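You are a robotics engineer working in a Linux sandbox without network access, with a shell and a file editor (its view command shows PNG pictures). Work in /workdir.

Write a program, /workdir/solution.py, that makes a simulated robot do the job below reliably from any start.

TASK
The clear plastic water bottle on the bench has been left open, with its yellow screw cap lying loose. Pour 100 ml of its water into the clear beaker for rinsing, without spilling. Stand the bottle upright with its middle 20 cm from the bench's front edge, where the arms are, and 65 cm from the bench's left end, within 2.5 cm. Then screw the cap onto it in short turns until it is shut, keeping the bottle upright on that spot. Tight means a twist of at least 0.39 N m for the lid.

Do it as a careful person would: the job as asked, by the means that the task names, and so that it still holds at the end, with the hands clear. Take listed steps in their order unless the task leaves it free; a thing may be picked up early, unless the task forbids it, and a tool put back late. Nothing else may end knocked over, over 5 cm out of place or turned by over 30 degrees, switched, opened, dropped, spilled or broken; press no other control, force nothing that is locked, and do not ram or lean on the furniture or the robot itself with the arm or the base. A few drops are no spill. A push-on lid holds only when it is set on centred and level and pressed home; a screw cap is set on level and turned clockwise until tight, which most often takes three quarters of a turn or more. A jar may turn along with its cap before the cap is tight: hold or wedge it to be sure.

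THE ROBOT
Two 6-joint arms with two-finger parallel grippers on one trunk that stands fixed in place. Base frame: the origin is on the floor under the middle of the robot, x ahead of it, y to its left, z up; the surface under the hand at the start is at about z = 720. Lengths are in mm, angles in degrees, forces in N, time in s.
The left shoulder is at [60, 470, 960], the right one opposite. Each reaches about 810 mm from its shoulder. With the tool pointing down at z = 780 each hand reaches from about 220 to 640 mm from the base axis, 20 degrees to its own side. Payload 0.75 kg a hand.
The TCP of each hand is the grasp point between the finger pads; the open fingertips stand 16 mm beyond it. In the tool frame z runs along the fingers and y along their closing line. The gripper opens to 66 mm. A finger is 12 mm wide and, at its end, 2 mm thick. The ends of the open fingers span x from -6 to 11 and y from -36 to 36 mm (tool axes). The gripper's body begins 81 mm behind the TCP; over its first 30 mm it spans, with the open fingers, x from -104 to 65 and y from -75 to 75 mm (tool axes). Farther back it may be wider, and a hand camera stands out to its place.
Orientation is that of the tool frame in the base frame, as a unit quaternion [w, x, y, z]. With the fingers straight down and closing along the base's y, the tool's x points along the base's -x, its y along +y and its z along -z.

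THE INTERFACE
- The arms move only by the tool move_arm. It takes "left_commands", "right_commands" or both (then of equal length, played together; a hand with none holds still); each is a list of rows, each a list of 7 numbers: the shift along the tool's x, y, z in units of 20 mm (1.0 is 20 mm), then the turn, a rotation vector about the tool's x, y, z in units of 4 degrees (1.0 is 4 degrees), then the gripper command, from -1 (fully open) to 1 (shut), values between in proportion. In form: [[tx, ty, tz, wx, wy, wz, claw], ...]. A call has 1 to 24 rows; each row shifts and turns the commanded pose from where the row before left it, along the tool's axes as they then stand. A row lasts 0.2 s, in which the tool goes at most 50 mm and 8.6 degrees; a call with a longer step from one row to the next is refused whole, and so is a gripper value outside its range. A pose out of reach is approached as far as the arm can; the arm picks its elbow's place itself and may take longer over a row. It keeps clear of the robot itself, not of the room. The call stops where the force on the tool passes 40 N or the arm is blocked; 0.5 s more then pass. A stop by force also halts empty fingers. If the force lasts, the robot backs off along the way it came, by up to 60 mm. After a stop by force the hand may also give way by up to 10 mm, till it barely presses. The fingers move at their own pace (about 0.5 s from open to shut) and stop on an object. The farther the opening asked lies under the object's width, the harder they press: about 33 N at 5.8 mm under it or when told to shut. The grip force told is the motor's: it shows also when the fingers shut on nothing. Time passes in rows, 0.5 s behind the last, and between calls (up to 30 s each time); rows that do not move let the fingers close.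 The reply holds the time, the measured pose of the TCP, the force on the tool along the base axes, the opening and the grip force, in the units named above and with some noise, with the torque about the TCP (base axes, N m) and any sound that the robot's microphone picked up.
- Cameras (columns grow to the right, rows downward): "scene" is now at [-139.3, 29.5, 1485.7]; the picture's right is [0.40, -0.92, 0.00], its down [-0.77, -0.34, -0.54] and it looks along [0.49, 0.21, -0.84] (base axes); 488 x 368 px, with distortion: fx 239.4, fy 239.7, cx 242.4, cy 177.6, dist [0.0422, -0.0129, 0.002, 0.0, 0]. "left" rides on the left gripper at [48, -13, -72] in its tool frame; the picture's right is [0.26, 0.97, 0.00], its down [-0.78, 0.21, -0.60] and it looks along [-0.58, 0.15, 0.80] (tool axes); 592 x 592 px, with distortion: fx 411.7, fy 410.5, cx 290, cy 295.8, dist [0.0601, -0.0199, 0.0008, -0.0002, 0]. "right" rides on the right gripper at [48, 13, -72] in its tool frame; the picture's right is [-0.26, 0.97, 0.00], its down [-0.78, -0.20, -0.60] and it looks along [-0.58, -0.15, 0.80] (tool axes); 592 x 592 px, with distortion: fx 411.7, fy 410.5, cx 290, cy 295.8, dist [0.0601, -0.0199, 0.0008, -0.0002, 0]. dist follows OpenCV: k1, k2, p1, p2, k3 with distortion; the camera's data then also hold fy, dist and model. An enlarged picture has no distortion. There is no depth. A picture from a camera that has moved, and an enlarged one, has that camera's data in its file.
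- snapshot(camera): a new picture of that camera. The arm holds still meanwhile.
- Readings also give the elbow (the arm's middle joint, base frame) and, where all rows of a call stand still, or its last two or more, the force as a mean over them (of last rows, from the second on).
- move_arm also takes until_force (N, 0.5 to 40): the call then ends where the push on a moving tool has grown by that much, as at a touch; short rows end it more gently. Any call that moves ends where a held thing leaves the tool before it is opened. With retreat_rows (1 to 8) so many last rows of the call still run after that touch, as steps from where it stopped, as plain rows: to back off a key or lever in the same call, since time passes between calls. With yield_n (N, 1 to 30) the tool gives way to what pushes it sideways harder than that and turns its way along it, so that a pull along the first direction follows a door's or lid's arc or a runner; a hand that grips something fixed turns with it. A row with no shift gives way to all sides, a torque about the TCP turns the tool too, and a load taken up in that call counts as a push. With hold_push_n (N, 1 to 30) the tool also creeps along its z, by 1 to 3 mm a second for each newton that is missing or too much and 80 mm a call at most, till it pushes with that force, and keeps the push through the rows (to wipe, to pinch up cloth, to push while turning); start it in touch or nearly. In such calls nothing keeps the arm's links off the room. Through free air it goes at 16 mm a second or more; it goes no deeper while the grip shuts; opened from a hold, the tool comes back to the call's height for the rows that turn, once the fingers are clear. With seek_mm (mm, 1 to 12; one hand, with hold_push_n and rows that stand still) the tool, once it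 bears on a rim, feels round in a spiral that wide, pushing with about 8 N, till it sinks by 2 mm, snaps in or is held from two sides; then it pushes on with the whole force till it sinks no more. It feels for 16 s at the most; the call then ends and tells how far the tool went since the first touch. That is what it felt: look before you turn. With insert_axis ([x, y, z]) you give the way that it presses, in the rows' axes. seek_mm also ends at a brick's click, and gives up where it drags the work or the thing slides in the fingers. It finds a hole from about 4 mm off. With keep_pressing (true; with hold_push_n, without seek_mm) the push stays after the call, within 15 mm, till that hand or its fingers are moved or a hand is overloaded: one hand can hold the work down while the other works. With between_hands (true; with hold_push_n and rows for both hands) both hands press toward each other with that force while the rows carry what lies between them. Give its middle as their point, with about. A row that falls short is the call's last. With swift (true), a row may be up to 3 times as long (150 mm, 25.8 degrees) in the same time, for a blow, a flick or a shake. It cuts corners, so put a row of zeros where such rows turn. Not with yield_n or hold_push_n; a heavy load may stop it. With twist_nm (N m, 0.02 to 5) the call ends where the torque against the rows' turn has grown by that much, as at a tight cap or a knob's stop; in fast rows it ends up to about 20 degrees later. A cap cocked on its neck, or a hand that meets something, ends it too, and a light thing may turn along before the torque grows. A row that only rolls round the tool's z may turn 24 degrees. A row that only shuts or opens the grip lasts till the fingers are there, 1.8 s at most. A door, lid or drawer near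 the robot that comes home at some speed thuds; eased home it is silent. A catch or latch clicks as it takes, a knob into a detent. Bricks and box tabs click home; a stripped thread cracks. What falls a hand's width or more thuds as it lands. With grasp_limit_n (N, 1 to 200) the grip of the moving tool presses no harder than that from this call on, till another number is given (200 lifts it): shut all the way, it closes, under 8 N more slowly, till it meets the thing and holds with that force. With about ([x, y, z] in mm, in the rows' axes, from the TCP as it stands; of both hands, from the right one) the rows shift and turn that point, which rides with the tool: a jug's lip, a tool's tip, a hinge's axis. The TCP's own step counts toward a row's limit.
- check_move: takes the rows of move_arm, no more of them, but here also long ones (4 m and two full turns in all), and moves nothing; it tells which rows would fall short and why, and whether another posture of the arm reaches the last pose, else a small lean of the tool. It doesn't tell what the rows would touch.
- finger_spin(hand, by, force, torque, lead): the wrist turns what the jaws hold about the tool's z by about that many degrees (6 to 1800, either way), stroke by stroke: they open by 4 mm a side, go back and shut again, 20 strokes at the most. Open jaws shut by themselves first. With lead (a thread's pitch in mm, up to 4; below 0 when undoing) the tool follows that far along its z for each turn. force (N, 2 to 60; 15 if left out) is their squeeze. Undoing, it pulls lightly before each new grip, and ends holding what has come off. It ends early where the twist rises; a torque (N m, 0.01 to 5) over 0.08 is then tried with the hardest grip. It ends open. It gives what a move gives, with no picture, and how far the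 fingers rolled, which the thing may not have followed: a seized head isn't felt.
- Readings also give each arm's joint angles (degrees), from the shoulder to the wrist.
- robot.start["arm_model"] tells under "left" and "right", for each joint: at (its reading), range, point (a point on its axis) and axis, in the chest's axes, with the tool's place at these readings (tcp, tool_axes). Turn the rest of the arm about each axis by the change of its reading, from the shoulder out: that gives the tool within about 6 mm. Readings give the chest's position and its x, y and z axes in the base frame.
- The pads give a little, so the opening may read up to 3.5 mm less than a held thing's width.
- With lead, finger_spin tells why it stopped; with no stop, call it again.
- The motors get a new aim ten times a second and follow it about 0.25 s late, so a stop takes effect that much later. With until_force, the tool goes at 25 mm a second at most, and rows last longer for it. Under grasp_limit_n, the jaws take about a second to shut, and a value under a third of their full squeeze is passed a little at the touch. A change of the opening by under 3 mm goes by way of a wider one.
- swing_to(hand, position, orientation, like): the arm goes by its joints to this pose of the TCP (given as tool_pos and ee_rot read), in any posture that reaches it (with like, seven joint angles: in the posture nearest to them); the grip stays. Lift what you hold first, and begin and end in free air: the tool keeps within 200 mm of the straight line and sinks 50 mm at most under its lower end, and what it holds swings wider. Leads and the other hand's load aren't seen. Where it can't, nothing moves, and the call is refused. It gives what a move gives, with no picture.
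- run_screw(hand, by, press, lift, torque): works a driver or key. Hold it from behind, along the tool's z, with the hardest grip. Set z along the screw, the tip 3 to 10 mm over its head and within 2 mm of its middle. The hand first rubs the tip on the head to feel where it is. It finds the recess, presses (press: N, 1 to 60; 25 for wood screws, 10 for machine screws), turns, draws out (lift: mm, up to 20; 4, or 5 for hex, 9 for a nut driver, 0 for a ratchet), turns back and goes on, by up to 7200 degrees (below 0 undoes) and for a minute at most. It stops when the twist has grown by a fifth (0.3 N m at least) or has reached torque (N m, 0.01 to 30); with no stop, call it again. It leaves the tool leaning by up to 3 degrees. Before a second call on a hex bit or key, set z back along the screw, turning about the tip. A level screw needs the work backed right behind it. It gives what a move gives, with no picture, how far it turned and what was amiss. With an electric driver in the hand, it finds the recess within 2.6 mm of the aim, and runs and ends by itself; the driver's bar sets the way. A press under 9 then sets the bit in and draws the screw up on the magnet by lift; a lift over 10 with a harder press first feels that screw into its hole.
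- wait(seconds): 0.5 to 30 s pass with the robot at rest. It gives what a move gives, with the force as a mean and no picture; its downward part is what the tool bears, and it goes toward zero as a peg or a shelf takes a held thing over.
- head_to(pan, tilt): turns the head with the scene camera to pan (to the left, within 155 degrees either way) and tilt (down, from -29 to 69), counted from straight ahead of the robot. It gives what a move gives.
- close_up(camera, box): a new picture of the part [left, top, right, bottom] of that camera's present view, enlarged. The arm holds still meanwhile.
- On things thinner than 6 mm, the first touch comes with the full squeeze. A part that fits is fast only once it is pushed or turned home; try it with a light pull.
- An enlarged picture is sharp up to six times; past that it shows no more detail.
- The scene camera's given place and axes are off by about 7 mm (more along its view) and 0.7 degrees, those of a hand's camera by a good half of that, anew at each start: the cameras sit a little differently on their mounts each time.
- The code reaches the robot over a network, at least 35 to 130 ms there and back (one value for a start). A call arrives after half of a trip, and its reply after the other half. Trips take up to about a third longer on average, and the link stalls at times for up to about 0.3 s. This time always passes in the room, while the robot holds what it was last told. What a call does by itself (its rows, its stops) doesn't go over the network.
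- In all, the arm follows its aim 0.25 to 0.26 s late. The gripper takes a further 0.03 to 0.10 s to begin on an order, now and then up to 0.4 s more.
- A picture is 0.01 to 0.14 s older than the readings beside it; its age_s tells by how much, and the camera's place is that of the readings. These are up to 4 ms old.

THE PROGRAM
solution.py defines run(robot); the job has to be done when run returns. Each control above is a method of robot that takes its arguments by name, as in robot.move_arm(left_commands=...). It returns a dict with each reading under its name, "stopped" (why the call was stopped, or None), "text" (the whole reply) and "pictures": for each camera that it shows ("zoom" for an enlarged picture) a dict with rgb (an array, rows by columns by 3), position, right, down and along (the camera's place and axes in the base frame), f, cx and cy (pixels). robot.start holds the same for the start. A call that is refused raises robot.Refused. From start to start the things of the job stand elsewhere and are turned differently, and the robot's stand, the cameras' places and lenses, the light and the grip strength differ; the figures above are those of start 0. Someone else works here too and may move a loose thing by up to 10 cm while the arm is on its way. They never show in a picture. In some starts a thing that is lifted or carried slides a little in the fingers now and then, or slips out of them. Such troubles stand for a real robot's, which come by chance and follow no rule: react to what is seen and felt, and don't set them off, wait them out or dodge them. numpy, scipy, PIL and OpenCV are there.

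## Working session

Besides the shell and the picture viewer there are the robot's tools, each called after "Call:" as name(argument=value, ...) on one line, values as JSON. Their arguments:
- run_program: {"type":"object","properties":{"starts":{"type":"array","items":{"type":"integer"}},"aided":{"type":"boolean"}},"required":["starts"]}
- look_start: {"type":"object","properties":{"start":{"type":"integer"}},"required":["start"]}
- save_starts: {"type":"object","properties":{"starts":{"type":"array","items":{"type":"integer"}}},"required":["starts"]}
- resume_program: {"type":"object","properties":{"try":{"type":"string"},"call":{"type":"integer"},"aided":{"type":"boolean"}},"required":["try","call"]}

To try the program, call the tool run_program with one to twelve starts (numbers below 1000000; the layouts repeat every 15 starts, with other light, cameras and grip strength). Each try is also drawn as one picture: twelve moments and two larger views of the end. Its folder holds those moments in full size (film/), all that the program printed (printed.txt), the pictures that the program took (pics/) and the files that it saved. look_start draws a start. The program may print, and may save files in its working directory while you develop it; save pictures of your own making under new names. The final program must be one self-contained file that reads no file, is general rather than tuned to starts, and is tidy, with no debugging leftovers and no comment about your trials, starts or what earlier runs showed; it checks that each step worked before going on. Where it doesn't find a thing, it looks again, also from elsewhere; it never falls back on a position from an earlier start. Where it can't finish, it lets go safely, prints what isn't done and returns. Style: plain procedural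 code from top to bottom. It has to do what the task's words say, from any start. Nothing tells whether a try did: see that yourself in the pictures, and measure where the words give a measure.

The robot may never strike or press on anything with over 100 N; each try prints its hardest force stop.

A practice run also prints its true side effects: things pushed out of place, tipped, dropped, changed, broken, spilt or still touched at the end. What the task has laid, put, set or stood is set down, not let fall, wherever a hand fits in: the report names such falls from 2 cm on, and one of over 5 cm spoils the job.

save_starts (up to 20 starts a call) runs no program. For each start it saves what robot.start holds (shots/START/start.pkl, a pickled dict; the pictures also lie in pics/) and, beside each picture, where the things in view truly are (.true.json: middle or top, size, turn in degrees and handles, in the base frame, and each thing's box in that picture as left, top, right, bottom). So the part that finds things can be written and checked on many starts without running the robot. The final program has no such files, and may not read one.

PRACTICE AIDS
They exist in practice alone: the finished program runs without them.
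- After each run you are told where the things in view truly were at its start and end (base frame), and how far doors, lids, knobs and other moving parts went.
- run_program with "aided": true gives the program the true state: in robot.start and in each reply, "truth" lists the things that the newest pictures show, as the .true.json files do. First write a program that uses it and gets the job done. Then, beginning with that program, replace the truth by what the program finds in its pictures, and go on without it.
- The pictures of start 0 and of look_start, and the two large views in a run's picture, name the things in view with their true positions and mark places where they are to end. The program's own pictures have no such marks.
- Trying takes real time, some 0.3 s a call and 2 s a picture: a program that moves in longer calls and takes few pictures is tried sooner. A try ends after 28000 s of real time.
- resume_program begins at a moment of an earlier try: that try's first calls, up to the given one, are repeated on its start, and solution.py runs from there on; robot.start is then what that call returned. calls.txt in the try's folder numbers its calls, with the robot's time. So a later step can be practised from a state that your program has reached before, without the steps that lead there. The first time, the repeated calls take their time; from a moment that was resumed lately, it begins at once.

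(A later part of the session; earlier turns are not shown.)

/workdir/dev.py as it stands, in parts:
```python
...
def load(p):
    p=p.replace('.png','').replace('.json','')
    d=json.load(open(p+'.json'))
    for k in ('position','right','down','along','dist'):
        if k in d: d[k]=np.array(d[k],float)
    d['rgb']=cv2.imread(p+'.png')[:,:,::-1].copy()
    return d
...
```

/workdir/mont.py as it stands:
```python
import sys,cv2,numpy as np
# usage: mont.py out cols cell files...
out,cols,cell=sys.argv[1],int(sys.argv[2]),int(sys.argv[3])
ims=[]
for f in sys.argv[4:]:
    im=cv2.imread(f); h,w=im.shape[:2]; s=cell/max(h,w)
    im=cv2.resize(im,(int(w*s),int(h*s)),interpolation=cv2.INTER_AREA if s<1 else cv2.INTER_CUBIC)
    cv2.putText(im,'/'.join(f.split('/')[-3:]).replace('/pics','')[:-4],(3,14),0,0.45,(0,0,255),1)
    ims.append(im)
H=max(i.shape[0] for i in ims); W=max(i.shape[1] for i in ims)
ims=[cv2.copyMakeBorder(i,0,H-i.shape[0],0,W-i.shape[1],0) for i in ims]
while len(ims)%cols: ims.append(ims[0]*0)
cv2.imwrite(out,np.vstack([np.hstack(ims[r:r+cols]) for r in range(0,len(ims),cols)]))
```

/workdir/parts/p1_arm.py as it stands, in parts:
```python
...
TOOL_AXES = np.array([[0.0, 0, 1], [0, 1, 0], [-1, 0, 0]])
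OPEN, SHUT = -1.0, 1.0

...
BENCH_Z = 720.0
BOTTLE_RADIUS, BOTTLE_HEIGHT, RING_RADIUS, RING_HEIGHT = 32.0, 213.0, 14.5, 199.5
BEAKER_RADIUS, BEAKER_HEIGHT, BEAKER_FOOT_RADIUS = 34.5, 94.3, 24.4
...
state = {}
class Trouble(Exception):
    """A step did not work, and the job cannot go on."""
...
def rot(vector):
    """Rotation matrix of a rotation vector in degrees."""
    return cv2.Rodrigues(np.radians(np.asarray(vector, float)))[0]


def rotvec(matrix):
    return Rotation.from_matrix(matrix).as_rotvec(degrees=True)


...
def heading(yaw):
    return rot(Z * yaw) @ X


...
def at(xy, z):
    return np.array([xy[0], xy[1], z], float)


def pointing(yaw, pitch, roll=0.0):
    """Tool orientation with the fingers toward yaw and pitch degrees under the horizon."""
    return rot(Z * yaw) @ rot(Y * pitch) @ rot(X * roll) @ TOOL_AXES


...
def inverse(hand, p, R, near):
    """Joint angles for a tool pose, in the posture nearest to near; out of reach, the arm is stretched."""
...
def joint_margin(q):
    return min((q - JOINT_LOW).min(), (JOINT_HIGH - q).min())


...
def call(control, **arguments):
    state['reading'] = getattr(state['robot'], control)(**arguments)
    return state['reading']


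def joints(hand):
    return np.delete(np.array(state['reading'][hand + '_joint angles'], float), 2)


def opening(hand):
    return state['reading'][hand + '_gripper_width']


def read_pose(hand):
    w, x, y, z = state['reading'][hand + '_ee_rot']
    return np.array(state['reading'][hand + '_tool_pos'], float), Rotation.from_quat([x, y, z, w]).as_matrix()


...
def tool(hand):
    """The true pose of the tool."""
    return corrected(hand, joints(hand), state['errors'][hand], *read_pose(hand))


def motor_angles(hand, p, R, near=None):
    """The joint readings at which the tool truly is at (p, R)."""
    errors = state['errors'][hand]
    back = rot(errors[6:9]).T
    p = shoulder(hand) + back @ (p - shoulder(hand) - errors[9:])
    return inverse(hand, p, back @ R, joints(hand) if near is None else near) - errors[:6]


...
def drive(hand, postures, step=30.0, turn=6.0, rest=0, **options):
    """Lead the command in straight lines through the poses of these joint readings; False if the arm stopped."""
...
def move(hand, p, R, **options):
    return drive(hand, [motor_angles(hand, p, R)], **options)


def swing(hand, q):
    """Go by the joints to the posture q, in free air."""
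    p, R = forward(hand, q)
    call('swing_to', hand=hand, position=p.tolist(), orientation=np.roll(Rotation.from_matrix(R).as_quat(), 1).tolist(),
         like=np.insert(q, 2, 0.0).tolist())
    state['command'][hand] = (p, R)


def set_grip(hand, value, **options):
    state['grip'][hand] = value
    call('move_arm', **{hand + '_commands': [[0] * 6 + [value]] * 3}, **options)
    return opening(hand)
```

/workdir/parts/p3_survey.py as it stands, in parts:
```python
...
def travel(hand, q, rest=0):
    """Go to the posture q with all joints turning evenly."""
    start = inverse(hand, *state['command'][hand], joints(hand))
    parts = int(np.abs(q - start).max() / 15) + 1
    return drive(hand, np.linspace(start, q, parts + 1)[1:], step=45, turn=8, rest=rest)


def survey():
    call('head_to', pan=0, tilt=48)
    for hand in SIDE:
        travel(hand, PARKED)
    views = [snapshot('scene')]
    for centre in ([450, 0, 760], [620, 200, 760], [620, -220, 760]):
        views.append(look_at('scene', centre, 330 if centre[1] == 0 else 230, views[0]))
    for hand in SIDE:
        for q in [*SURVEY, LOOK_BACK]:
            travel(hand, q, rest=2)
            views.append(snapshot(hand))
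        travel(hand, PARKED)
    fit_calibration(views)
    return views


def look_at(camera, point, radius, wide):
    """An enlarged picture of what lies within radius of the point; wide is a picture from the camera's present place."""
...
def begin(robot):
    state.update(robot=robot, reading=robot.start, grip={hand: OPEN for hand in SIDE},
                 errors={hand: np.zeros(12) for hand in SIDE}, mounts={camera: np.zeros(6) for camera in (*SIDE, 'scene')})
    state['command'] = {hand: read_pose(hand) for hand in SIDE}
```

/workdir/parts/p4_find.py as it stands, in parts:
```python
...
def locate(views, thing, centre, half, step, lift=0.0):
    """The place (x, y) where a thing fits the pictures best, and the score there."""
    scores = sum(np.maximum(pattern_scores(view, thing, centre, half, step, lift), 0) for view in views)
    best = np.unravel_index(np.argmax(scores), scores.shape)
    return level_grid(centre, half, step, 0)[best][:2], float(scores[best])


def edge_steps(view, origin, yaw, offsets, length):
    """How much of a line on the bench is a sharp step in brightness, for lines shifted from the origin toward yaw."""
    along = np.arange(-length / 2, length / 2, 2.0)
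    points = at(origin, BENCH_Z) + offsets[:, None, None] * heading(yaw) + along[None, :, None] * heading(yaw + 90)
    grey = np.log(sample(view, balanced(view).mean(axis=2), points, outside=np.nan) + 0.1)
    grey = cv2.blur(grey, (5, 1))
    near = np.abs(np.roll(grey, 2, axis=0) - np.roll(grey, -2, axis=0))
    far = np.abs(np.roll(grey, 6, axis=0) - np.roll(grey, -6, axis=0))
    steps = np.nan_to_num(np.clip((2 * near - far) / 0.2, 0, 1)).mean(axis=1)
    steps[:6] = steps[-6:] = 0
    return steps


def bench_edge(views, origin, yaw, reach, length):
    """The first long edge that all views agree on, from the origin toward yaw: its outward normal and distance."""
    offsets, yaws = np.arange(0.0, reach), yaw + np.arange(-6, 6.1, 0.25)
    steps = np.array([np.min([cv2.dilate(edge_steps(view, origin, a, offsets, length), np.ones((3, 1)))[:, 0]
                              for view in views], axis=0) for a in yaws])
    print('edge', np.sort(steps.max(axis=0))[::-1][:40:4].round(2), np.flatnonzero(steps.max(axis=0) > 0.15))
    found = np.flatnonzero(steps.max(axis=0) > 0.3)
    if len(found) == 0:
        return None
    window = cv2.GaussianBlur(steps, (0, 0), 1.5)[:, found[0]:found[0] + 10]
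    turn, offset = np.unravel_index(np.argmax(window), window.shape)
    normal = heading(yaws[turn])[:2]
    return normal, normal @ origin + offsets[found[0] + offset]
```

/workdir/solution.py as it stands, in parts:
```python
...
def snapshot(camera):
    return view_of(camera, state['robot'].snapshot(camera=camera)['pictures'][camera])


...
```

```bash
cd /workdir; python3 - <<'EOF'
s=open('/workdir/parts/p4_find.py').read()
s=s.replace("np.roll(grey, 2, axis=0) - np.roll(grey, -2, axis=0)","np.roll(grey, 3, axis=0) - np.roll(grey, -3, axis=0)").replace("np.roll(grey, 6, axis=0) - np.roll(grey, -6, axis=0)","np.roll(grey, 8, axis=0) - np.roll(grey, -8, axis=0)").replace("steps[:6] = steps[-6:] = 0","steps[:8] = steps[-8:] = 0").replace("steps.max(axis=0) > 0.3)","steps.max(axis=0) > 0.45)")
open('/workdir/parts/p4_find.py','w').write(s)
s=open('/workdir/parts/p1_arm.py').read()
s=s.replace('''def swing(hand, q):''','''def nudge(hand, shift, **options):
    """Shift the command, so that the joints' present lag is kept."""
    p, R = state['command'][hand]
    return drive(hand, [inverse(hand, p + shift, R, joints(hand))], **options)


def settle(hand, p, R, within=1.0, tries=12, weights=(1, 1, 1)):
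    """Work against the joints' friction till the tool is at (p, R); gives what is still missing."""
    goal, before, gain = motor_angles(hand, p, R), np.full(6, np.inf), np.full(6, 0.8)
    for _ in range(tries):
        here, axes = tool(hand)
        if np.linalg.norm((p - here) * weights) < within and np.linalg.norm(rotvec(R @ axes.T)) < 0.6 + 0.2 * within:
            break
        now = inverse(hand, *read_pose(hand), goal)
        gain = np.where(np.abs(now - before) < 0.3 * np.abs(goal - now), np.minimum(gain * 1.6, 4), 0.8)
        extra = np.clip((gain - 0.8) * (goal - now), -STICKING, STICKING)
        before = now
        if not drive(hand, [inverse(hand, *state['command'][hand], goal) + 0.8 * (goal - now) + extra]):
            break
    print('settle', hand, _, (p - tool(hand)[0]).round(1), rotvec(R @ tool(hand)[1].T).round(1))
    return p - tool(hand)[0]


def swing(hand, q):''').replace('''OPEN, SHUT =''','''STICKING = np.array([0.1, 0.4, 0.2, 0.1, 0.1, 0.1])
PLATFORM_FRONT, PLATFORM_TOP = 185.0, 835.0
OPEN, SHUT =''')
open('/workdir/parts/p1_arm.py','w').write(s)
s=open('/workdir/parts/p3_survey.py').read()
s=s.replace("""    for centre in ([450, 0, 760], [620, 200, 760], [620, -220, 760]):
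        views.append(look_at('scene', centre, 330 if centre[1] == 0 else 230, views[0]))
""","""    state['wide'] = views[0]
    for centre, radius in (([450, 0, 760], 380), ([620, 200, 760], 230), ([620, -220, 760], 230), ([400, 660, 720], 250)):
        views.append(look_at('scene', centre, radius, views[0]))
""")
open('/workdir/parts/p3_survey.py','w').write(s)
EOF
cat > parts/p5_plan.py <<'EOF'
# ---------------------------------------------------------------- choosing poses

HAND_POINTS = np.array([(x, y, z) for x in np.linspace(-104, 65, 7) for y in np.linspace(-75, 75, 7) for z in (-81, -111)]
                       + [(x, y, -50) for x in (30, 65) for y in (-30, 0, 30)]
                       + [(x, y, z) for x in (-45, 0, 45) for y in (-45, 0, 45) for z in (-160, -200, -235)]
                       + [(2, s * (38 - z / 4), z) for s in (-1, 1) for z in (16, -10, -35, -60)], float)
SIDE_GRIP = np.array([45.0, 30, 100, 0, -50, 0])
GRIP_HEIGHT = 110.0
CARRY_Z, POUR_Z = 945.0, 860.0


def clearance(p, R, obstacles):
    """The least gap between a hand at (p, R) and the robot's platform or upright cylinders (place, radius, height)."""
    points = p + HAND_POINTS @ R.T
    gaps = [np.hypot(np.maximum(points[:, 0] - PLATFORM_FRONT, 0), np.maximum(points[:, 2] - PLATFORM_TOP, 0))]
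    for place, radius, height in obstacles:
        aside = np.linalg.norm(points[:, :2] - place, axis=1) - radius
        gaps.append(np.hypot(np.maximum(aside, 0), np.maximum(points[:, 2] - BENCH_Z - height, 0)))
    return np.min(gaps)


def fitness(hand, poses, near, obstacles):
    """At least 0 where all poses are in reach and clear; 1 where there is ample room."""
    worst = 1.0
    for p, R in poses:
        q = motor_angles(hand, p, R, near)
        worst = min(worst, joint_margin(q) / 15, (abs(q[4]) - 15) / 15, (clearance(p, R, obstacles) - 8) / 30)
    return worst


def side_grip_poses(place, yaw, pitch):
    """Poses on the way to a bottle at this place: high before it, before it, round it, and lifting it."""
    R, grip = pointing(yaw, pitch), at(place, BENCH_Z + GRIP_HEIGHT)
    before = grip - 75 * heading(yaw)
    return [(at(before, CARRY_Z), R), (before, R), (grip, R), (at(grip, CARRY_Z), R)]


def choose_side_grip(place, obstacles, pitches):
    """Yaw and pitch with which the right hand best holds the bottle at this place."""
    options = [(fitness('right', side_grip_poses(place, yaw, pitch), SIDE_GRIP, obstacles) - pitch / 40 - abs(yaw - 55) / 300, yaw, pitch)
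               for yaw in range(-10, 121, 5) for pitch in pitches]
    score, yaw, pitch = max(options)
    print('side grip', score, yaw, pitch)
    if fitness('right', side_grip_poses(place, yaw, pitch), SIDE_GRIP, obstacles) < 0:
        raise Trouble('the right hand has no room to hold the bottle')
    return yaw, pitch


def pour_pose(beaker, yaw, pitch, tilt):
    """The right hand's pose with the bottle tilted to its left, toward the beaker."""
    z = np.interp(tilt, [0, 65], [CARRY_Z, POUR_Z])
    return at(beaker, z) - (BOTTLE_HEIGHT - GRIP_HEIGHT + 10) * heading(yaw + 90), rot(-tilt * heading(yaw)) @ pointing(yaw, pitch)


def choose_pour_yaw(beaker, pitch):
    score, yaw = max((fitness('right', [pour_pose(beaker, yaw, pitch, tilt) for tilt in (0, 65, 100)], SIDE_GRIP, []) - abs(yaw - 25) / 150, yaw)
                     for yaw in range(-10, 91, 5))
    print('pour yaw', score, yaw)
    return yaw


EOF
cat > hooks.py <<'EOF'
import pickle, time
np.set_printoptions(precision=2, suppress=True, linewidth=170)
def keep(name, **more):
    pickle.dump(dict(state={k: v for k, v in state.items() if k != 'robot'}, **more), open(name + '.pkl', 'wb'))
    print('KEPT', name, 'call', state['robot']._n)
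def restore(robot, path):
    d = pickle.load(open(path, 'rb')); state.update(d['state']); state['robot'] = robot; return d
def tell(tag, names=('deionised water bottle', 'lab beaker', 'lid')):
    t = state['robot'].snapshot(camera='scene').get('truth') or []
    print(tag, 't', state['reading']['t'], [(o['name'][-6:], o['centre'], o.get('tilt'), o.get('yaw'), {k: v for k, v in o.items() if k not in ('name', 'centre', 'tilt', 'yaw', 'size', 'foot_top_z', 'box')}) for o in t if o['name'] in names])
EOF
cat > exp.py <<'EOF'
def run(robot):
    begin(robot)
    views = survey()
    keep('survey', views=views)
    bottle, s1 = locate(views[1:2], 'bottle', (470, 0), 330, 1.5)
    beaker, s2 = locate(views[1:2], 'beaker', (470, 0), 330, 1.5)
    print(bottle, s1, beaker, s2)
    obstacles = [(beaker, BEAKER_RADIUS + 5, BEAKER_HEIGHT)]
    yaw, pitch = choose_side_grip(bottle, obstacles, (0, 10, 20, 30))
    high, before, grip, lifted = side_grip_poses(bottle, yaw, pitch)
    swing('right', motor_angles('right', high[0] + 40 * Z, high[1], SIDE_GRIP))
    move('right', *before); settle('right', *before, within=3)
    v = snapshot('right'); bottle, s1 = locate([v], 'bottle', bottle, 30, 0.3); print(bottle, s1)
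    R = grip[1]; p = at(bottle, grip[0][2])
    move('right', p - 30 * heading(yaw), R); settle('right', p - 30 * heading(yaw), R, within=0.8, weights=(1, 1, .3))
    v = snapshot('right'); print(locate([v], 'bottle', bottle, 30, 0.3))
    for i in range(3):
        nudge('right', 11 * heading(yaw), step=5); print(R.T @ (tool('right')[0] - p), state['reading']['right_force'])
    tell('around')
    v = snapshot('right'); print(locate([v], 'bottle', bottle, 30, 0.3))
    print('grip', set_grip('right', SHUT), state['reading']['right_gripper_force'])
    tell('gripped')
    v = snapshot('right'); print(locate([v], 'bottle', bottle, 30, 0.3))
    move('right', *lifted, step=15); tell('lifted'); print(tool('right')[0], opening('right'))
    yaw = choose_pour_yaw(beaker, pitch)
    move('right', *pour_pose(beaker, yaw, pitch, 0), step=15, turn=4); tell('carried')
    R = pointing(yaw - 90, 55); p = at(beaker, 830) + 120 * heading(yaw + 90)
    q = motor_angles('left', p + 130 * Z, R, np.array([40, 0, 110, 0, 50, 0.])); print(q)
    travel('left', q); move('left', p, R, rest=2); print(joints('left'))
    wide = snapshot('left')
    drive('right', [motor_angles('right', *pour_pose(beaker, yaw, pitch, t)) for t in range(5, 66, 5)], turn=2.6)
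    settle('right', *pour_pose(beaker, yaw, pitch, 65), within=2)
    keep('tilted', beaker=beaker, yaw=yaw, pitch=pitch)
    for t in (65, 70, 74, 77, 80, 82, 84, 86):
        p, R = state['command']['right']
        drive('right', [inverse('right', p, rot(-(t - state.get('tilt', 65)) * heading(yaw)) @ R, joints('right'))], turn=1); state['tilt'] = t
        look_at('left', at(beaker, 790), 90, wide)
        call('wait', seconds=4)
        print(t, np.degrees(np.arccos(-tool('right')[1][2, 0])), tool('right')[0]); tell('tilt')
        look_at('left', at(beaker, 760), 55, wide); look_at('scene', at(beaker, 790), 110, state['wide'])
    print(state['reading']['text'])
EOF
cat > mk.sh <<'EOF'
cat parts/p*.py hooks.py ${1:-exp.py} > solution.py; python3 -m py_compile solution.py; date
EOF
sh mk.sh
```

```text
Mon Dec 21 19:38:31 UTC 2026
```

Call:
run_program(starts=[0], aided=true)

```text
start 0: the program ran to its end; ended at 200 s after 136 calls; force stops 0; side effects: water bottle tipped; water bottle is still touched; picture: runs/006_start0/film.png
truly, at the start (base frame, mm): deionised water bottle middle [360.0, -56.0, 826.0], turned -82.0 degrees; lab beaker middle [441.0, 45.0, 767.0], turned -8.0 degrees; bench top top [510.0, -320.0, 720.0], turned -90.0 degrees; lid middle [290.0, 100.0, 726.0], turned -90.0 degrees; creased connector part middle [509.0, -190.0, 736.0], turned -105.0 degrees; lot card middle [490.0, -300.0, 721.0], turned -95.0 degrees; tester switch middle [557.0, 0.0, 746.0], turned to -12.0 degrees (shut -12.0, open 12.0); sponge middle [470.0, 230.0, 735.0]; test button middle [600.0, 18.0, 776.0], slid to -0.0 (shut 0.0, open 3.0); connector part middle [504.0, -385.0, 736.0], turned -98.0 degrees; tester socket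 contacts middle [598.0, 100.0, 773.0], slid to -0.0 (shut 0.0, open 2.0)
truly, at the end (base frame, mm): deionised water bottle middle [502.0, -69.0, 880.0], turned -153.0 degrees; lab beaker middle [441.0, 45.0, 767.0], turned -8.0 degrees; bench top top [510.0, -320.0, 720.0], turned -90.0 degrees; sponge middle [470.0, 230.0, 735.0]; lid middle [290.0, 100.0, 726.0], turned -90.0 degrees; tester switch middle [557.0, 0.0, 746.0], turned to -12.0 degrees (shut -12.0, open 12.0); test button middle [600.0, 18.0, 776.0], slid to -0.0 (shut 0.0, open 3.0); creased connector part middle [509.0, -190.0, 736.0], turned -105.0 degrees; tester socket contacts middle [598.0, 100.0, 773.0], slid to -0.0 (shut 0.0, open 2.0); continuity tester middle [620.0, 60.0, 748.0], turned -90.0 degrees; parts scale tare button middle [714.0, -125.0, 739.0], slid to -0.0 (shut 0.0, open 2.0); connector part middle [673.0, -230.0, 739.0], turned -87.0 degrees; lot card middle [490.0, -300.0, 721.0], turned -95.0 degrees; connector part middle [673.0, -277.0, 739.0], turned -93.0 degrees; part tray middle [650.0, -300.0, 724.0], turned -90.0 degrees; parts scale middle [800.0, -70.0, 729.0], turned -90.0 degrees
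truly, parts that move: tester switch turns from -12 (shut) to 12 (open) degrees: -12 at the start, -12 to -12 on the way, -12 at the end; test button slides from 0 (shut) to 3 (open) mm: -0 at the start, -0 to -0 on the way, -0 at the end; tester socket contacts slides from 0 (shut) to 2 (open) mm: -0 at the start, -0 to -0 on the way, -0 at the end; ioniser fan turns from 0 (shut) to 360 (open) degrees: -0 at the start, -0 to -0 on the way, -0 at the end; flux remover spray trigger turns from 0 (shut) to 20 (open) degrees: -0 at the start, -0 to -0 on the way, -0 at the end; ioniser switch turns from -12 (shut) to 12 (open) degrees: -12 at the start, -12 to -12 on the way, -12 at the end; board two forty-three socket contacts slides from 0 (shut) to 2 (open) mm: -0 at the start, -0 to -0 on the way, -0 at the end; parts scale tare button slides from 0 (shut) to 2 (open) mm: -0 at the start, -0 to -0 on the way, -0 at the end
2.4]
settle right 5 [-0.2  0.7  0.1] [-0.1 -0.2  0.3]
KEPT tilted call 89
65 65.11783399918842 [493.46 -60.64 862.56]
tilt t 153.2 [('bottle', [499.0, -69.0, 856.0], 63, -149.0, {}), ('beaker', [441.0, 45.0, 767.0], 0, -8.0, {}), ('lid', [290.0, 100.0, 726.0], 0, -90.0, {})]
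70 69.48722199809654 [494.52 -59.88 868.16]
tilt t 160.3 [('bottle', [500.0, -69.0, 863.0], 67, -149.0, {}), ('beaker', [441.0, 45.0, 767.0], 0, -8.0, {}), ('lid', [290.0, 100.0, 726.0], 0, -90.0, {})]
74 73.0032484505865 [495.68 -59.92 872.67]
tilt t 167.0 [('bottle', [501.0, -69.0, 868.0], 71, -150.0, {}), ('beaker', [441.0, 45.0, 767.0], 0, -8.0, {}), ('lid', [290.0, 100.0, 726.0], 0, -90.0, {})]
77 75.7477314956954 [495.89 -58.89 875.06]
tilt t 173.7 [('bottle', [502.0, -68.0, 871.0], 74, -151.0, {}), ('beaker', [441.0, 45.0, 767.0], 0, -8.0, {}), ('lid', [290.0, 100.0, 726.0], 0, -90.0, {})]
80 78.64736465469234 [496.22 -59.48 877.55]
tilt t 180.3 [('bottle', [502.0, -69.0, 875.0], 77, -151.0, {}), ('beaker', [441.0, 45.0, 767.0], 0, -8.0, {}), ('lid', [290.0, 100.0, 726.0], 0, -90.0, {})]
82 80.67682666985357 [496.24 -58.6  878.32]
tilt t 186.8 [('bottle', [502.0, -68.0, 876.0], 79, -151.0, {}), ('beaker', [441.0, 45.0, 767.0], 0, -8.0, {}), ('lid', [290.0, 100.0, 726.0], 0, -90.0, {})]
84 82.3832559357294 [496.16 -58.89 880.02]
tilt t 193.3 [('bottle', [502.0, -69.0, 878.0], 81, -152.0, {}), ('beaker', [441.0, 45.0, 767.0], 0, -8.0, {}), ('lid', [290.0, 100.0, 726.0], 0, -90.0, {})]
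86 84.53472434127912 [496.18 -59.01 881.01]
tilt t 199.6 [('bottle', [502.0, -69.0, 880.0], 83, -153.0, {}), ('beaker', [441.0, 45.0, 767.0], 0, -8.0, {}), ('lid', [290.0, 100.0, 726.0], 0, -90.0, {})]
t: 199.6
left_tool_pos: [388.3, 147.9, 830.2]
left_ee_rot: [0.247, 0.538, 0.79, -0.161]
left_force: [-1.1, 0.3, 1.6]
left_mean force: [-1.39, 0.86, 1.37]
left_wrist_torque: [-0.02, -0.03, 0.06]
left_gripper_width: 65.9
left_gripper_force: 0.0
left_joint angles: [37.4, 20.4, 0.0, 118.2, 57.4, 19.5, -82.5]
left_elbow: [188.9, 373.0, 1219.9]
right_tool_pos: [493.9, -59.8, 883.4]
right_ee_rot: [0.601, -0.524, 0.463, -0.387]
right_force: [-1.1, -3.4, 2.0]
right_mean force: [-1.73, -3.42, 1.91]
right_wrist_torque: [0.09, 0.16, 0.02]
right_gripper_width: 58.5
right_gripper_force: 32.3
right_joint angles: [55.8, 46.2, 0.0, 98.7, 45.3, -65.0, -105.5]
right_elbow: [203.7, -257.4, 1122.1]
chest position: [0.1, 0.1, 960.1]
chest axes: [[1.0, 0.0, 0.0], [0.0, 1.0, 0.0], [0.0, 0.0, 1.0]]
head pan, tilt: [0.0, 48.0]
```

```bash
cd /workdir; cut -c1-200 runs/006_start0/printed.txt | head -24; python3 mont.py /tmp/a.png 6 320 $(ls runs/006_start0/pics/*zoom.png | tail -18)
```

```text
calib 5954 0.32817079094015733 0.7651998656365468 doubt [0.29, 0.09, 0.06, 0.02, 0.03, 0.3, 0.16, 0.2, 0.1, 3.43, 2.61, 2.39, 0.29, 0.08, 0.06, 0.01, 0.04, 0.3, 0.16, 0.19, 0.1, 3.43, 2.61, 2.39, 0.03
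KEPT survey call 53
[359.  -58.5] 0.6885591745376587 [444.5  42. ] 0.6886439323425293
side grip 0.6833333333333333 75 10
settle right 4 [ 1.2 -0.6  0.4] [ 0.  -0.2 -0.2]
[359.9 -59.7] 0.6509714126586914
settle right 5 [-0.3 -0.1  1.6] [-0.  -0.1  0. ]
(array([360.5, -59.1]), 0.7115798592567444)
[  2.32  -2.1  -19.68] [-3.3, -4.6, -4.9]
[-3.46 -1.92 -9.5 ] [-5.7, -6.6, -1.1]
[-11.65  -2.77   2.14] [-6.8, -8.0, 5.7]
around t 123.4 [('bottle', [361.0, -53.0, 827.0], 0, -90.0, {}), ('beaker', [441.0, 45.0, 767.0], 0, -8.0, {}), ('lid', [290.0, 100.0, 726.0], 0, -90.0, {})]
(array([361.7, -55.8]), 0.6235088109970093)
grip 58.6 32.1
gripped t 125.4 [('bottle', [363.0, -52.0, 827.0], 1, -91.0, {}), ('beaker', [441.0, 45.0, 767.0], 0, -8.0, {}), ('lid', [290.0, 100.0, 726.0], 0, -90.0, {})]
(array([365.3, -55.5]), 0.6965524554252625)
lifted t 127.9 [('bottle', [357.0, -57.0, 910.0], 4, -90.0, {}), ('beaker', [441.0, 45.0, 767.0], 0, -8.0, {}), ('lid', [290.0, 100.0, 726.0], 0, -90.0, {})]
[358.48 -59.66 923.8 ] 59.0
pour yaw 0.8007963790567312 25
carried t 131.3 [('bottle', [491.0, -61.0, 918.0], 3, -140.0, {}), ('beaker', [441.0, 45.0, 767.0], 0, -8.0, {}), ('lid', [290.0, 100.0, 726.0], 0, -90.0, {})]
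[ 37.54   5.53 110.08  24.99  36.84 -47.09]
[ 37.4  19.9 118.   57.3  19.7 -82.4]
settle right 5 [-0.2  0.7  0.1] [-0.1 -0.2  0.3]
KEPT tilted call 89
```

View /tmp/a.png

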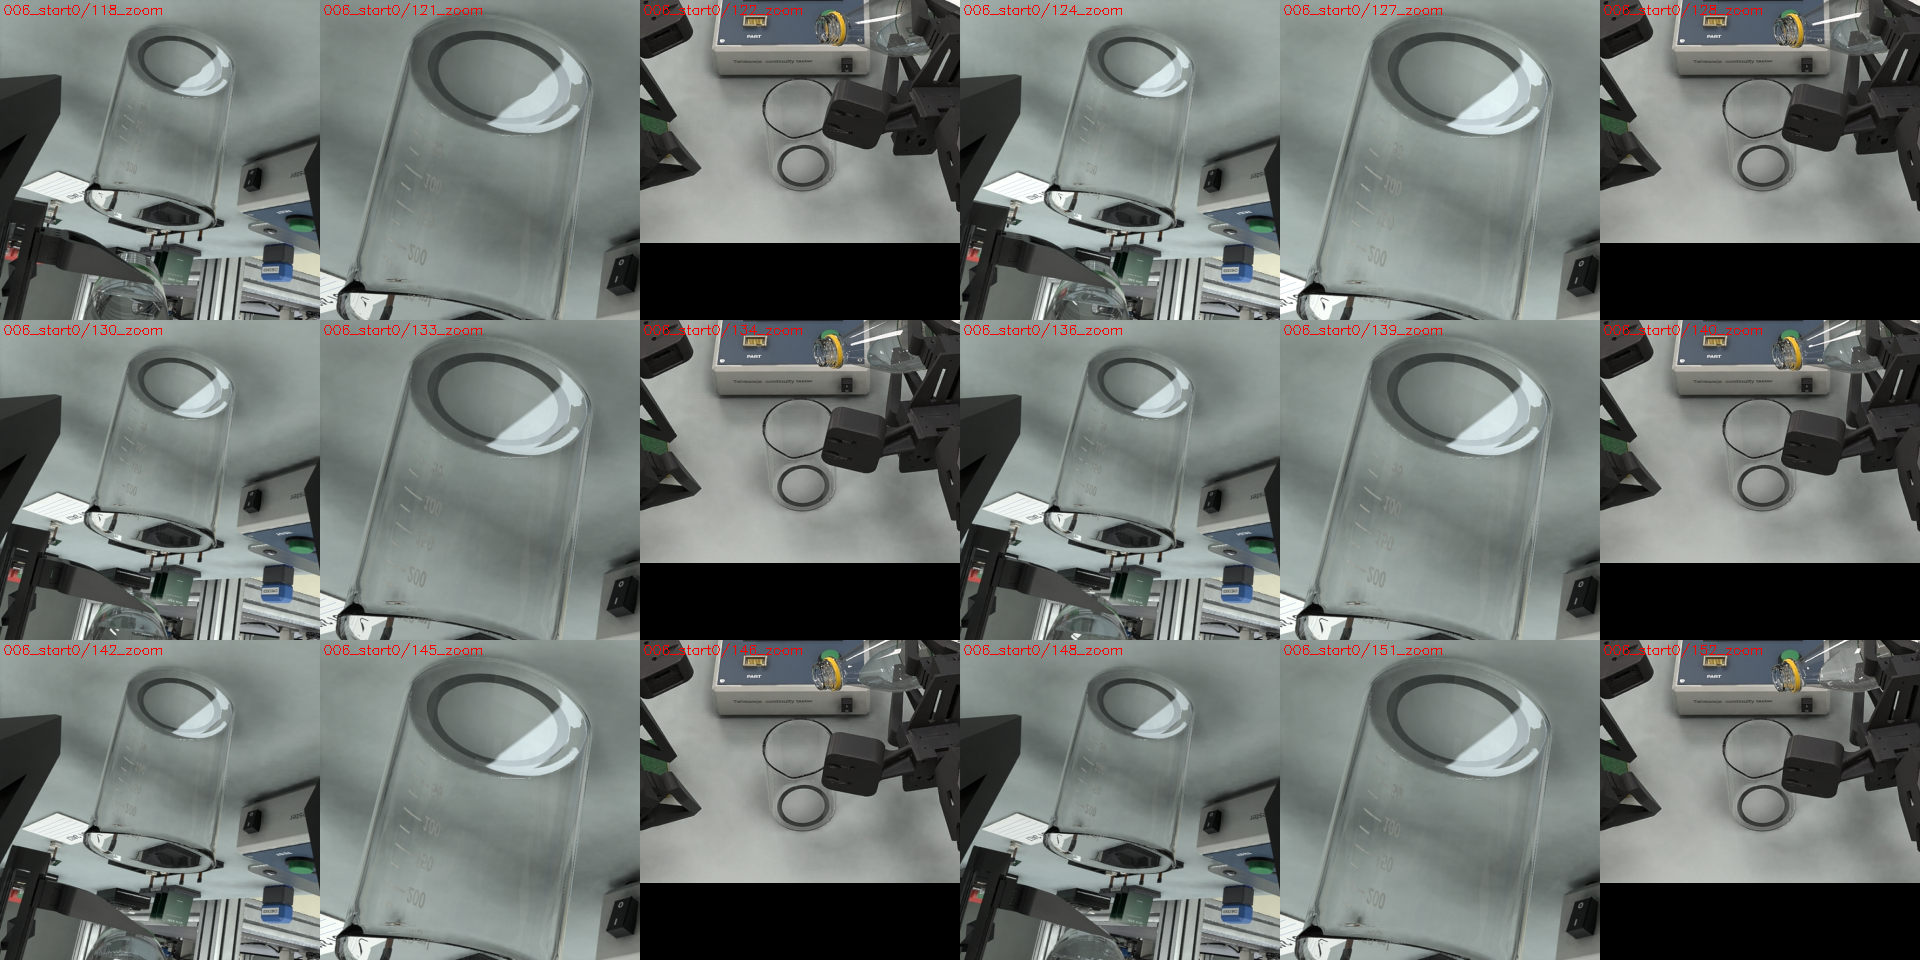

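```bash
cd /workdir && cat parts/p1_arm.py
```

```text
"""Pour 100 ml from the bottle into the beaker, stand the bottle on its spot and screw its cap on."""
import cv2
import numpy as np
from scipy.optimize import least_squares
from scipy.spatial.transform import Rotation

X, Y, Z = np.eye(3)

# The robot (mm, degrees).
SIDE = {'left': 1.0, 'right': -1.0}
SHOULDER = np.array([60.0, 470.0, 960.0])
UPPER_ARM = np.array([59.55, 0.0, 300.0])
FOREARM, WRIST_TO_TCP = 300.0, 199.8
JOINT_LOW = np.array([-165, -95, 12, -165, -96, -165])
JOINT_HIGH = np.array([165, 62, 168, 165, 117, 165])
TOOL_AXES = np.array([[0.0, 0, 1], [0, 1, 0], [-1, 0, 0]])
STICKING = np.array([0.1, 0.4, 0.2, 0.1, 0.1, 0.1])
PLATFORM_FRONT, PLATFORM_TOP = 185.0, 835.0
OPEN, SHUT = -1.0, 1.0

# The things (mm). Heights count from the bench.
BENCH_Z = 720.0
BOTTLE_RADIUS, BOTTLE_HEIGHT, RING_RADIUS, RING_HEIGHT = 32.0, 213.0, 14.5, 199.5
BEAKER_RADIUS, BEAKER_HEIGHT, BEAKER_FOOT_RADIUS = 34.5, 94.3, 24.4
CAP_RADIUS, CAP_HEIGHT = 16.0, 13.0
# How each thing looks from above: at each height, circles (radius, weight) that are or are not yellow or dark.
PATTERNS = {
    'bottle': [(RING_HEIGHT, [(RING_RADIUS, 1.0), (3, -0.5), (23, -1.0)])],
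    'cap': [(CAP_HEIGHT / 2, [(5, 0.3), (CAP_RADIUS - 2, 0.7), (CAP_RADIUS + 5, -0.3), (CAP_RADIUS + 14, -0.7)])],
    'beaker': [(BEAKER_HEIGHT, [(BEAKER_RADIUS, 0.6), (BEAKER_RADIUS - 5, -0.3), (BEAKER_RADIUS + 5, -0.3)]),
               (0.0, [(BEAKER_FOOT_RADIUS, 0.5), (BEAKER_FOOT_RADIUS - 8, -0.25), (BEAKER_FOOT_RADIUS + 6, -0.25)])]}

# What is known at present: the last readings, the commanded poses and the calibration.
state = {}


class Trouble(Exception):
    """A step did not work, and the job cannot go on."""


# ---------------------------------------------------------------- geometry

def rot(vector):
    """Rotation matrix of a rotation vector in degrees."""
    return cv2.Rodrigues(np.radians(np.asarray(vector, float)))[0]


def rotvec(matrix):
    return Rotation.from_matrix(matrix).as_rotvec(degrees=True)


def unit(v):
    return v / np.linalg.norm(v, axis=-1, keepdims=True)


def heading(yaw):
    return rot(Z * yaw) @ X


def bearing(v):
    return np.degrees(np.arctan2(v[1], v[0]))


def at(xy, z):
    return np.array([xy[0], xy[1], z], float)


def pointing(yaw, pitch, roll=0.0):
    """Tool orientation with the fingers toward yaw and pitch degrees under the horizon."""
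    return rot(Z * yaw) @ rot(Y * pitch) @ rot(X * roll) @ TOOL_AXES


def shoulder(hand):
    return SHOULDER * [1, SIDE[hand], 1]


def forward(hand, q):
    """Tool pose at the six joint angles q."""
    s = SIDE[hand]
    R = rot(-s * q[0] * Z) @ rot(q[1] * Y)
    p = shoulder(hand) + R @ UPPER_ARM
    R = R @ rot((q[2] - 90) * Y)
    p = p + FOREARM * R[:, 0]
    R = R @ rot(-s * q[3] * X) @ rot(q[4] * Y) @ rot(-s * q[5] * X)
    return p + WRIST_TO_TCP * R[:, 0], R @ TOOL_AXES


def inverse(hand, p, R, near):
    """Joint angles for a tool pose, in the posture nearest to near; out of reach, the arm is stretched."""
    s = SIDE[hand]
    w = p - WRIST_TO_TCP * R[:, 2] - shoulder(hand)
    upper, d = np.linalg.norm(UPPER_ARM), np.linalg.norm(w)
    lift = np.arccos(np.clip((upper ** 2 + d ** 2 - FOREARM ** 2) / (2 * upper * d), -1, 1))
    bend = np.arccos(np.clip((upper ** 2 + FOREARM ** 2 - d ** 2) / (2 * upper * FOREARM), -1, 1))
    rise = np.degrees(np.arcsin(w[2] / d) + lift)
    drop = 180 - rise - np.degrees(bend)
    q2 = bearing(UPPER_ARM[[0, 2]]) - rise
    W = (rot(Z * bearing(w)) @ rot(Y * drop)).T @ R @ TOOL_AXES.T
    a, b, c = bearing([-W[2, 0], W[1, 0]]), np.degrees(np.arccos(np.clip(W[0, 0], -1, 1))), bearing([W[0, 2], W[0, 1]])
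    both = np.array([[-s * bearing(w), q2, 90 + drop - q2, -s * (a + k), b * (1 - k / 90), -s * (c + k)] for k in (0, 180)])
    both = (both + 180) % 360 - 180
    return both[np.argmin(np.abs(both - near).sum(axis=1))]


def joint_margin(q):
    return min((q - JOINT_LOW).min(), (JOINT_HIGH - q).min())


# ---------------------------------------------------------------- moving the arms

def call(control, **arguments):
    state['reading'] = getattr(state['robot'], control)(**arguments)
    return state['reading']


def joints(hand):
    return np.delete(np.array(state['reading'][hand + '_joint angles'], float), 2)


def opening(hand):
    return state['reading'][hand + '_gripper_width']


def read_pose(hand):
    w, x, y, z = state['reading'][hand + '_ee_rot']
    return np.array(state['reading'][hand + '_tool_pos'], float), Rotation.from_quat([x, y, z, w]).as_matrix()


def corrected(hand, q, errors, p, R):
    """Where a frame that rides on the tool truly is, when it reads (p, R) at the joint readings q.

    errors holds the zero errors of the six joints, then the tilt and the shift of the arm's foot.
    """
    p0, R0 = forward(hand, q)
    p1, R1 = forward(hand, q + errors[:6])
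    tilt = rot(errors[6:9])
    return shoulder(hand) + errors[9:] + tilt @ (p1 + R1 @ R0.T @ (p - p0) - shoulder(hand)), tilt @ R1 @ R0.T @ R


def tool(hand):
    """The true pose of the tool."""
    return corrected(hand, joints(hand), state['errors'][hand], *read_pose(hand))


def motor_angles(hand, p, R, near=None):
    """The joint readings at which the tool truly is at (p, R)."""
    errors = state['errors'][hand]
    back = rot(errors[6:9]).T
    p = shoulder(hand) + back @ (p - shoulder(hand) - errors[9:])
    return inverse(hand, p, back @ R, joints(hand) if near is None else near) - errors[:6]


def rows_between(hand, start, end, step, turn):
    (p0, R0), (p1, R1) = start, end
    spin = rotvec(R0.T @ R1)
    n = int(np.ceil(max(np.linalg.norm(p1 - p0) / step, np.linalg.norm(spin) / turn, 1e-6)))
    return [[*((R0 @ rot(spin * i / n)).T @ (p1 - p0) / (20 * n)), *(spin / (4 * n)), state['grip'][hand]] for i in range(n)]


def drive(hand, postures, step=30.0, turn=6.0, rest=0, **options):
    """Lead the command in straight lines through the poses of these joint readings; False if the arm stopped."""
    poses = [state['command'][hand]] + [forward(hand, q) for q in postures]
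    rows = [row for a, b in zip(poses, poses[1:]) for row in rows_between(hand, a, b, step, turn)]
    rows = np.array(rows + [[0] * 6 + [state['grip'][hand]]] * rest, float)
    for part in np.array_split(rows, -(-len(rows) // 24)):
        if call('move_arm', **{hand + '_commands': part.tolist()}, **options)['stopped']:
            print('stopped:', state['reading']['stopped'])
            state['command'][hand] = read_pose(hand)
            return False
    state['command'][hand] = poses[-1]
    return True


def move(hand, p, R, **options):
    return drive(hand, [motor_angles(hand, p, R)], **options)


def nudge(hand, shift, **options):
    """Shift the command, so that the joints' present lag is kept."""
    p, R = state['command'][hand]
    return drive(hand, [inverse(hand, p + shift, R, joints(hand))], **options)


def settle(hand, p, R, within=1.0, tries=12, weights=(1, 1, 1)):
    """Work against the joints' friction till the tool is at (p, R); gives what is still missing."""
    goal, before, gain = motor_angles(hand, p, R), np.full(6, np.inf), np.full(6, 0.8)
    for _ in range(tries):
        here, axes = tool(hand)
        if np.linalg.norm((p - here) * weights) < within and np.linalg.norm(rotvec(R @ axes.T)) < 0.6 + 0.2 * within:
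            break
        now = inverse(hand, *read_pose(hand), goal)
        gain = np.where(np.abs(now - before) < 0.3 * np.abs(goal - now), np.minimum(gain * 1.6, 4), 0.8)
        extra = np.clip((gain - 0.8) * (goal - now), -STICKING, STICKING)
        before = now
        if not drive(hand, [inverse(hand, *state['command'][hand], goal) + 0.8 * (goal - now) + extra]):
            break
    print('settle', hand, _, (p - tool(hand)[0]).round(1), rotvec(R @ tool(hand)[1].T).round(1))
    return p - tool(hand)[0]


def swing(hand, q):
    """Go by the joints to the posture q, in free air."""
    p, R = forward(hand, q)
    call('swing_to', hand=hand, position=p.tolist(), orientation=np.roll(Rotation.from_matrix(R).as_quat(), 1).tolist(),
         like=np.insert(q, 2, 0.0).tolist())
    state['command'][hand] = (p, R)


def set_grip(hand, value, **options):
    state['grip'][hand] = value
    call('move_arm', **{hand + '_commands': [[0] * 6 + [value]] * 3}, **options)
    return opening(hand)
```

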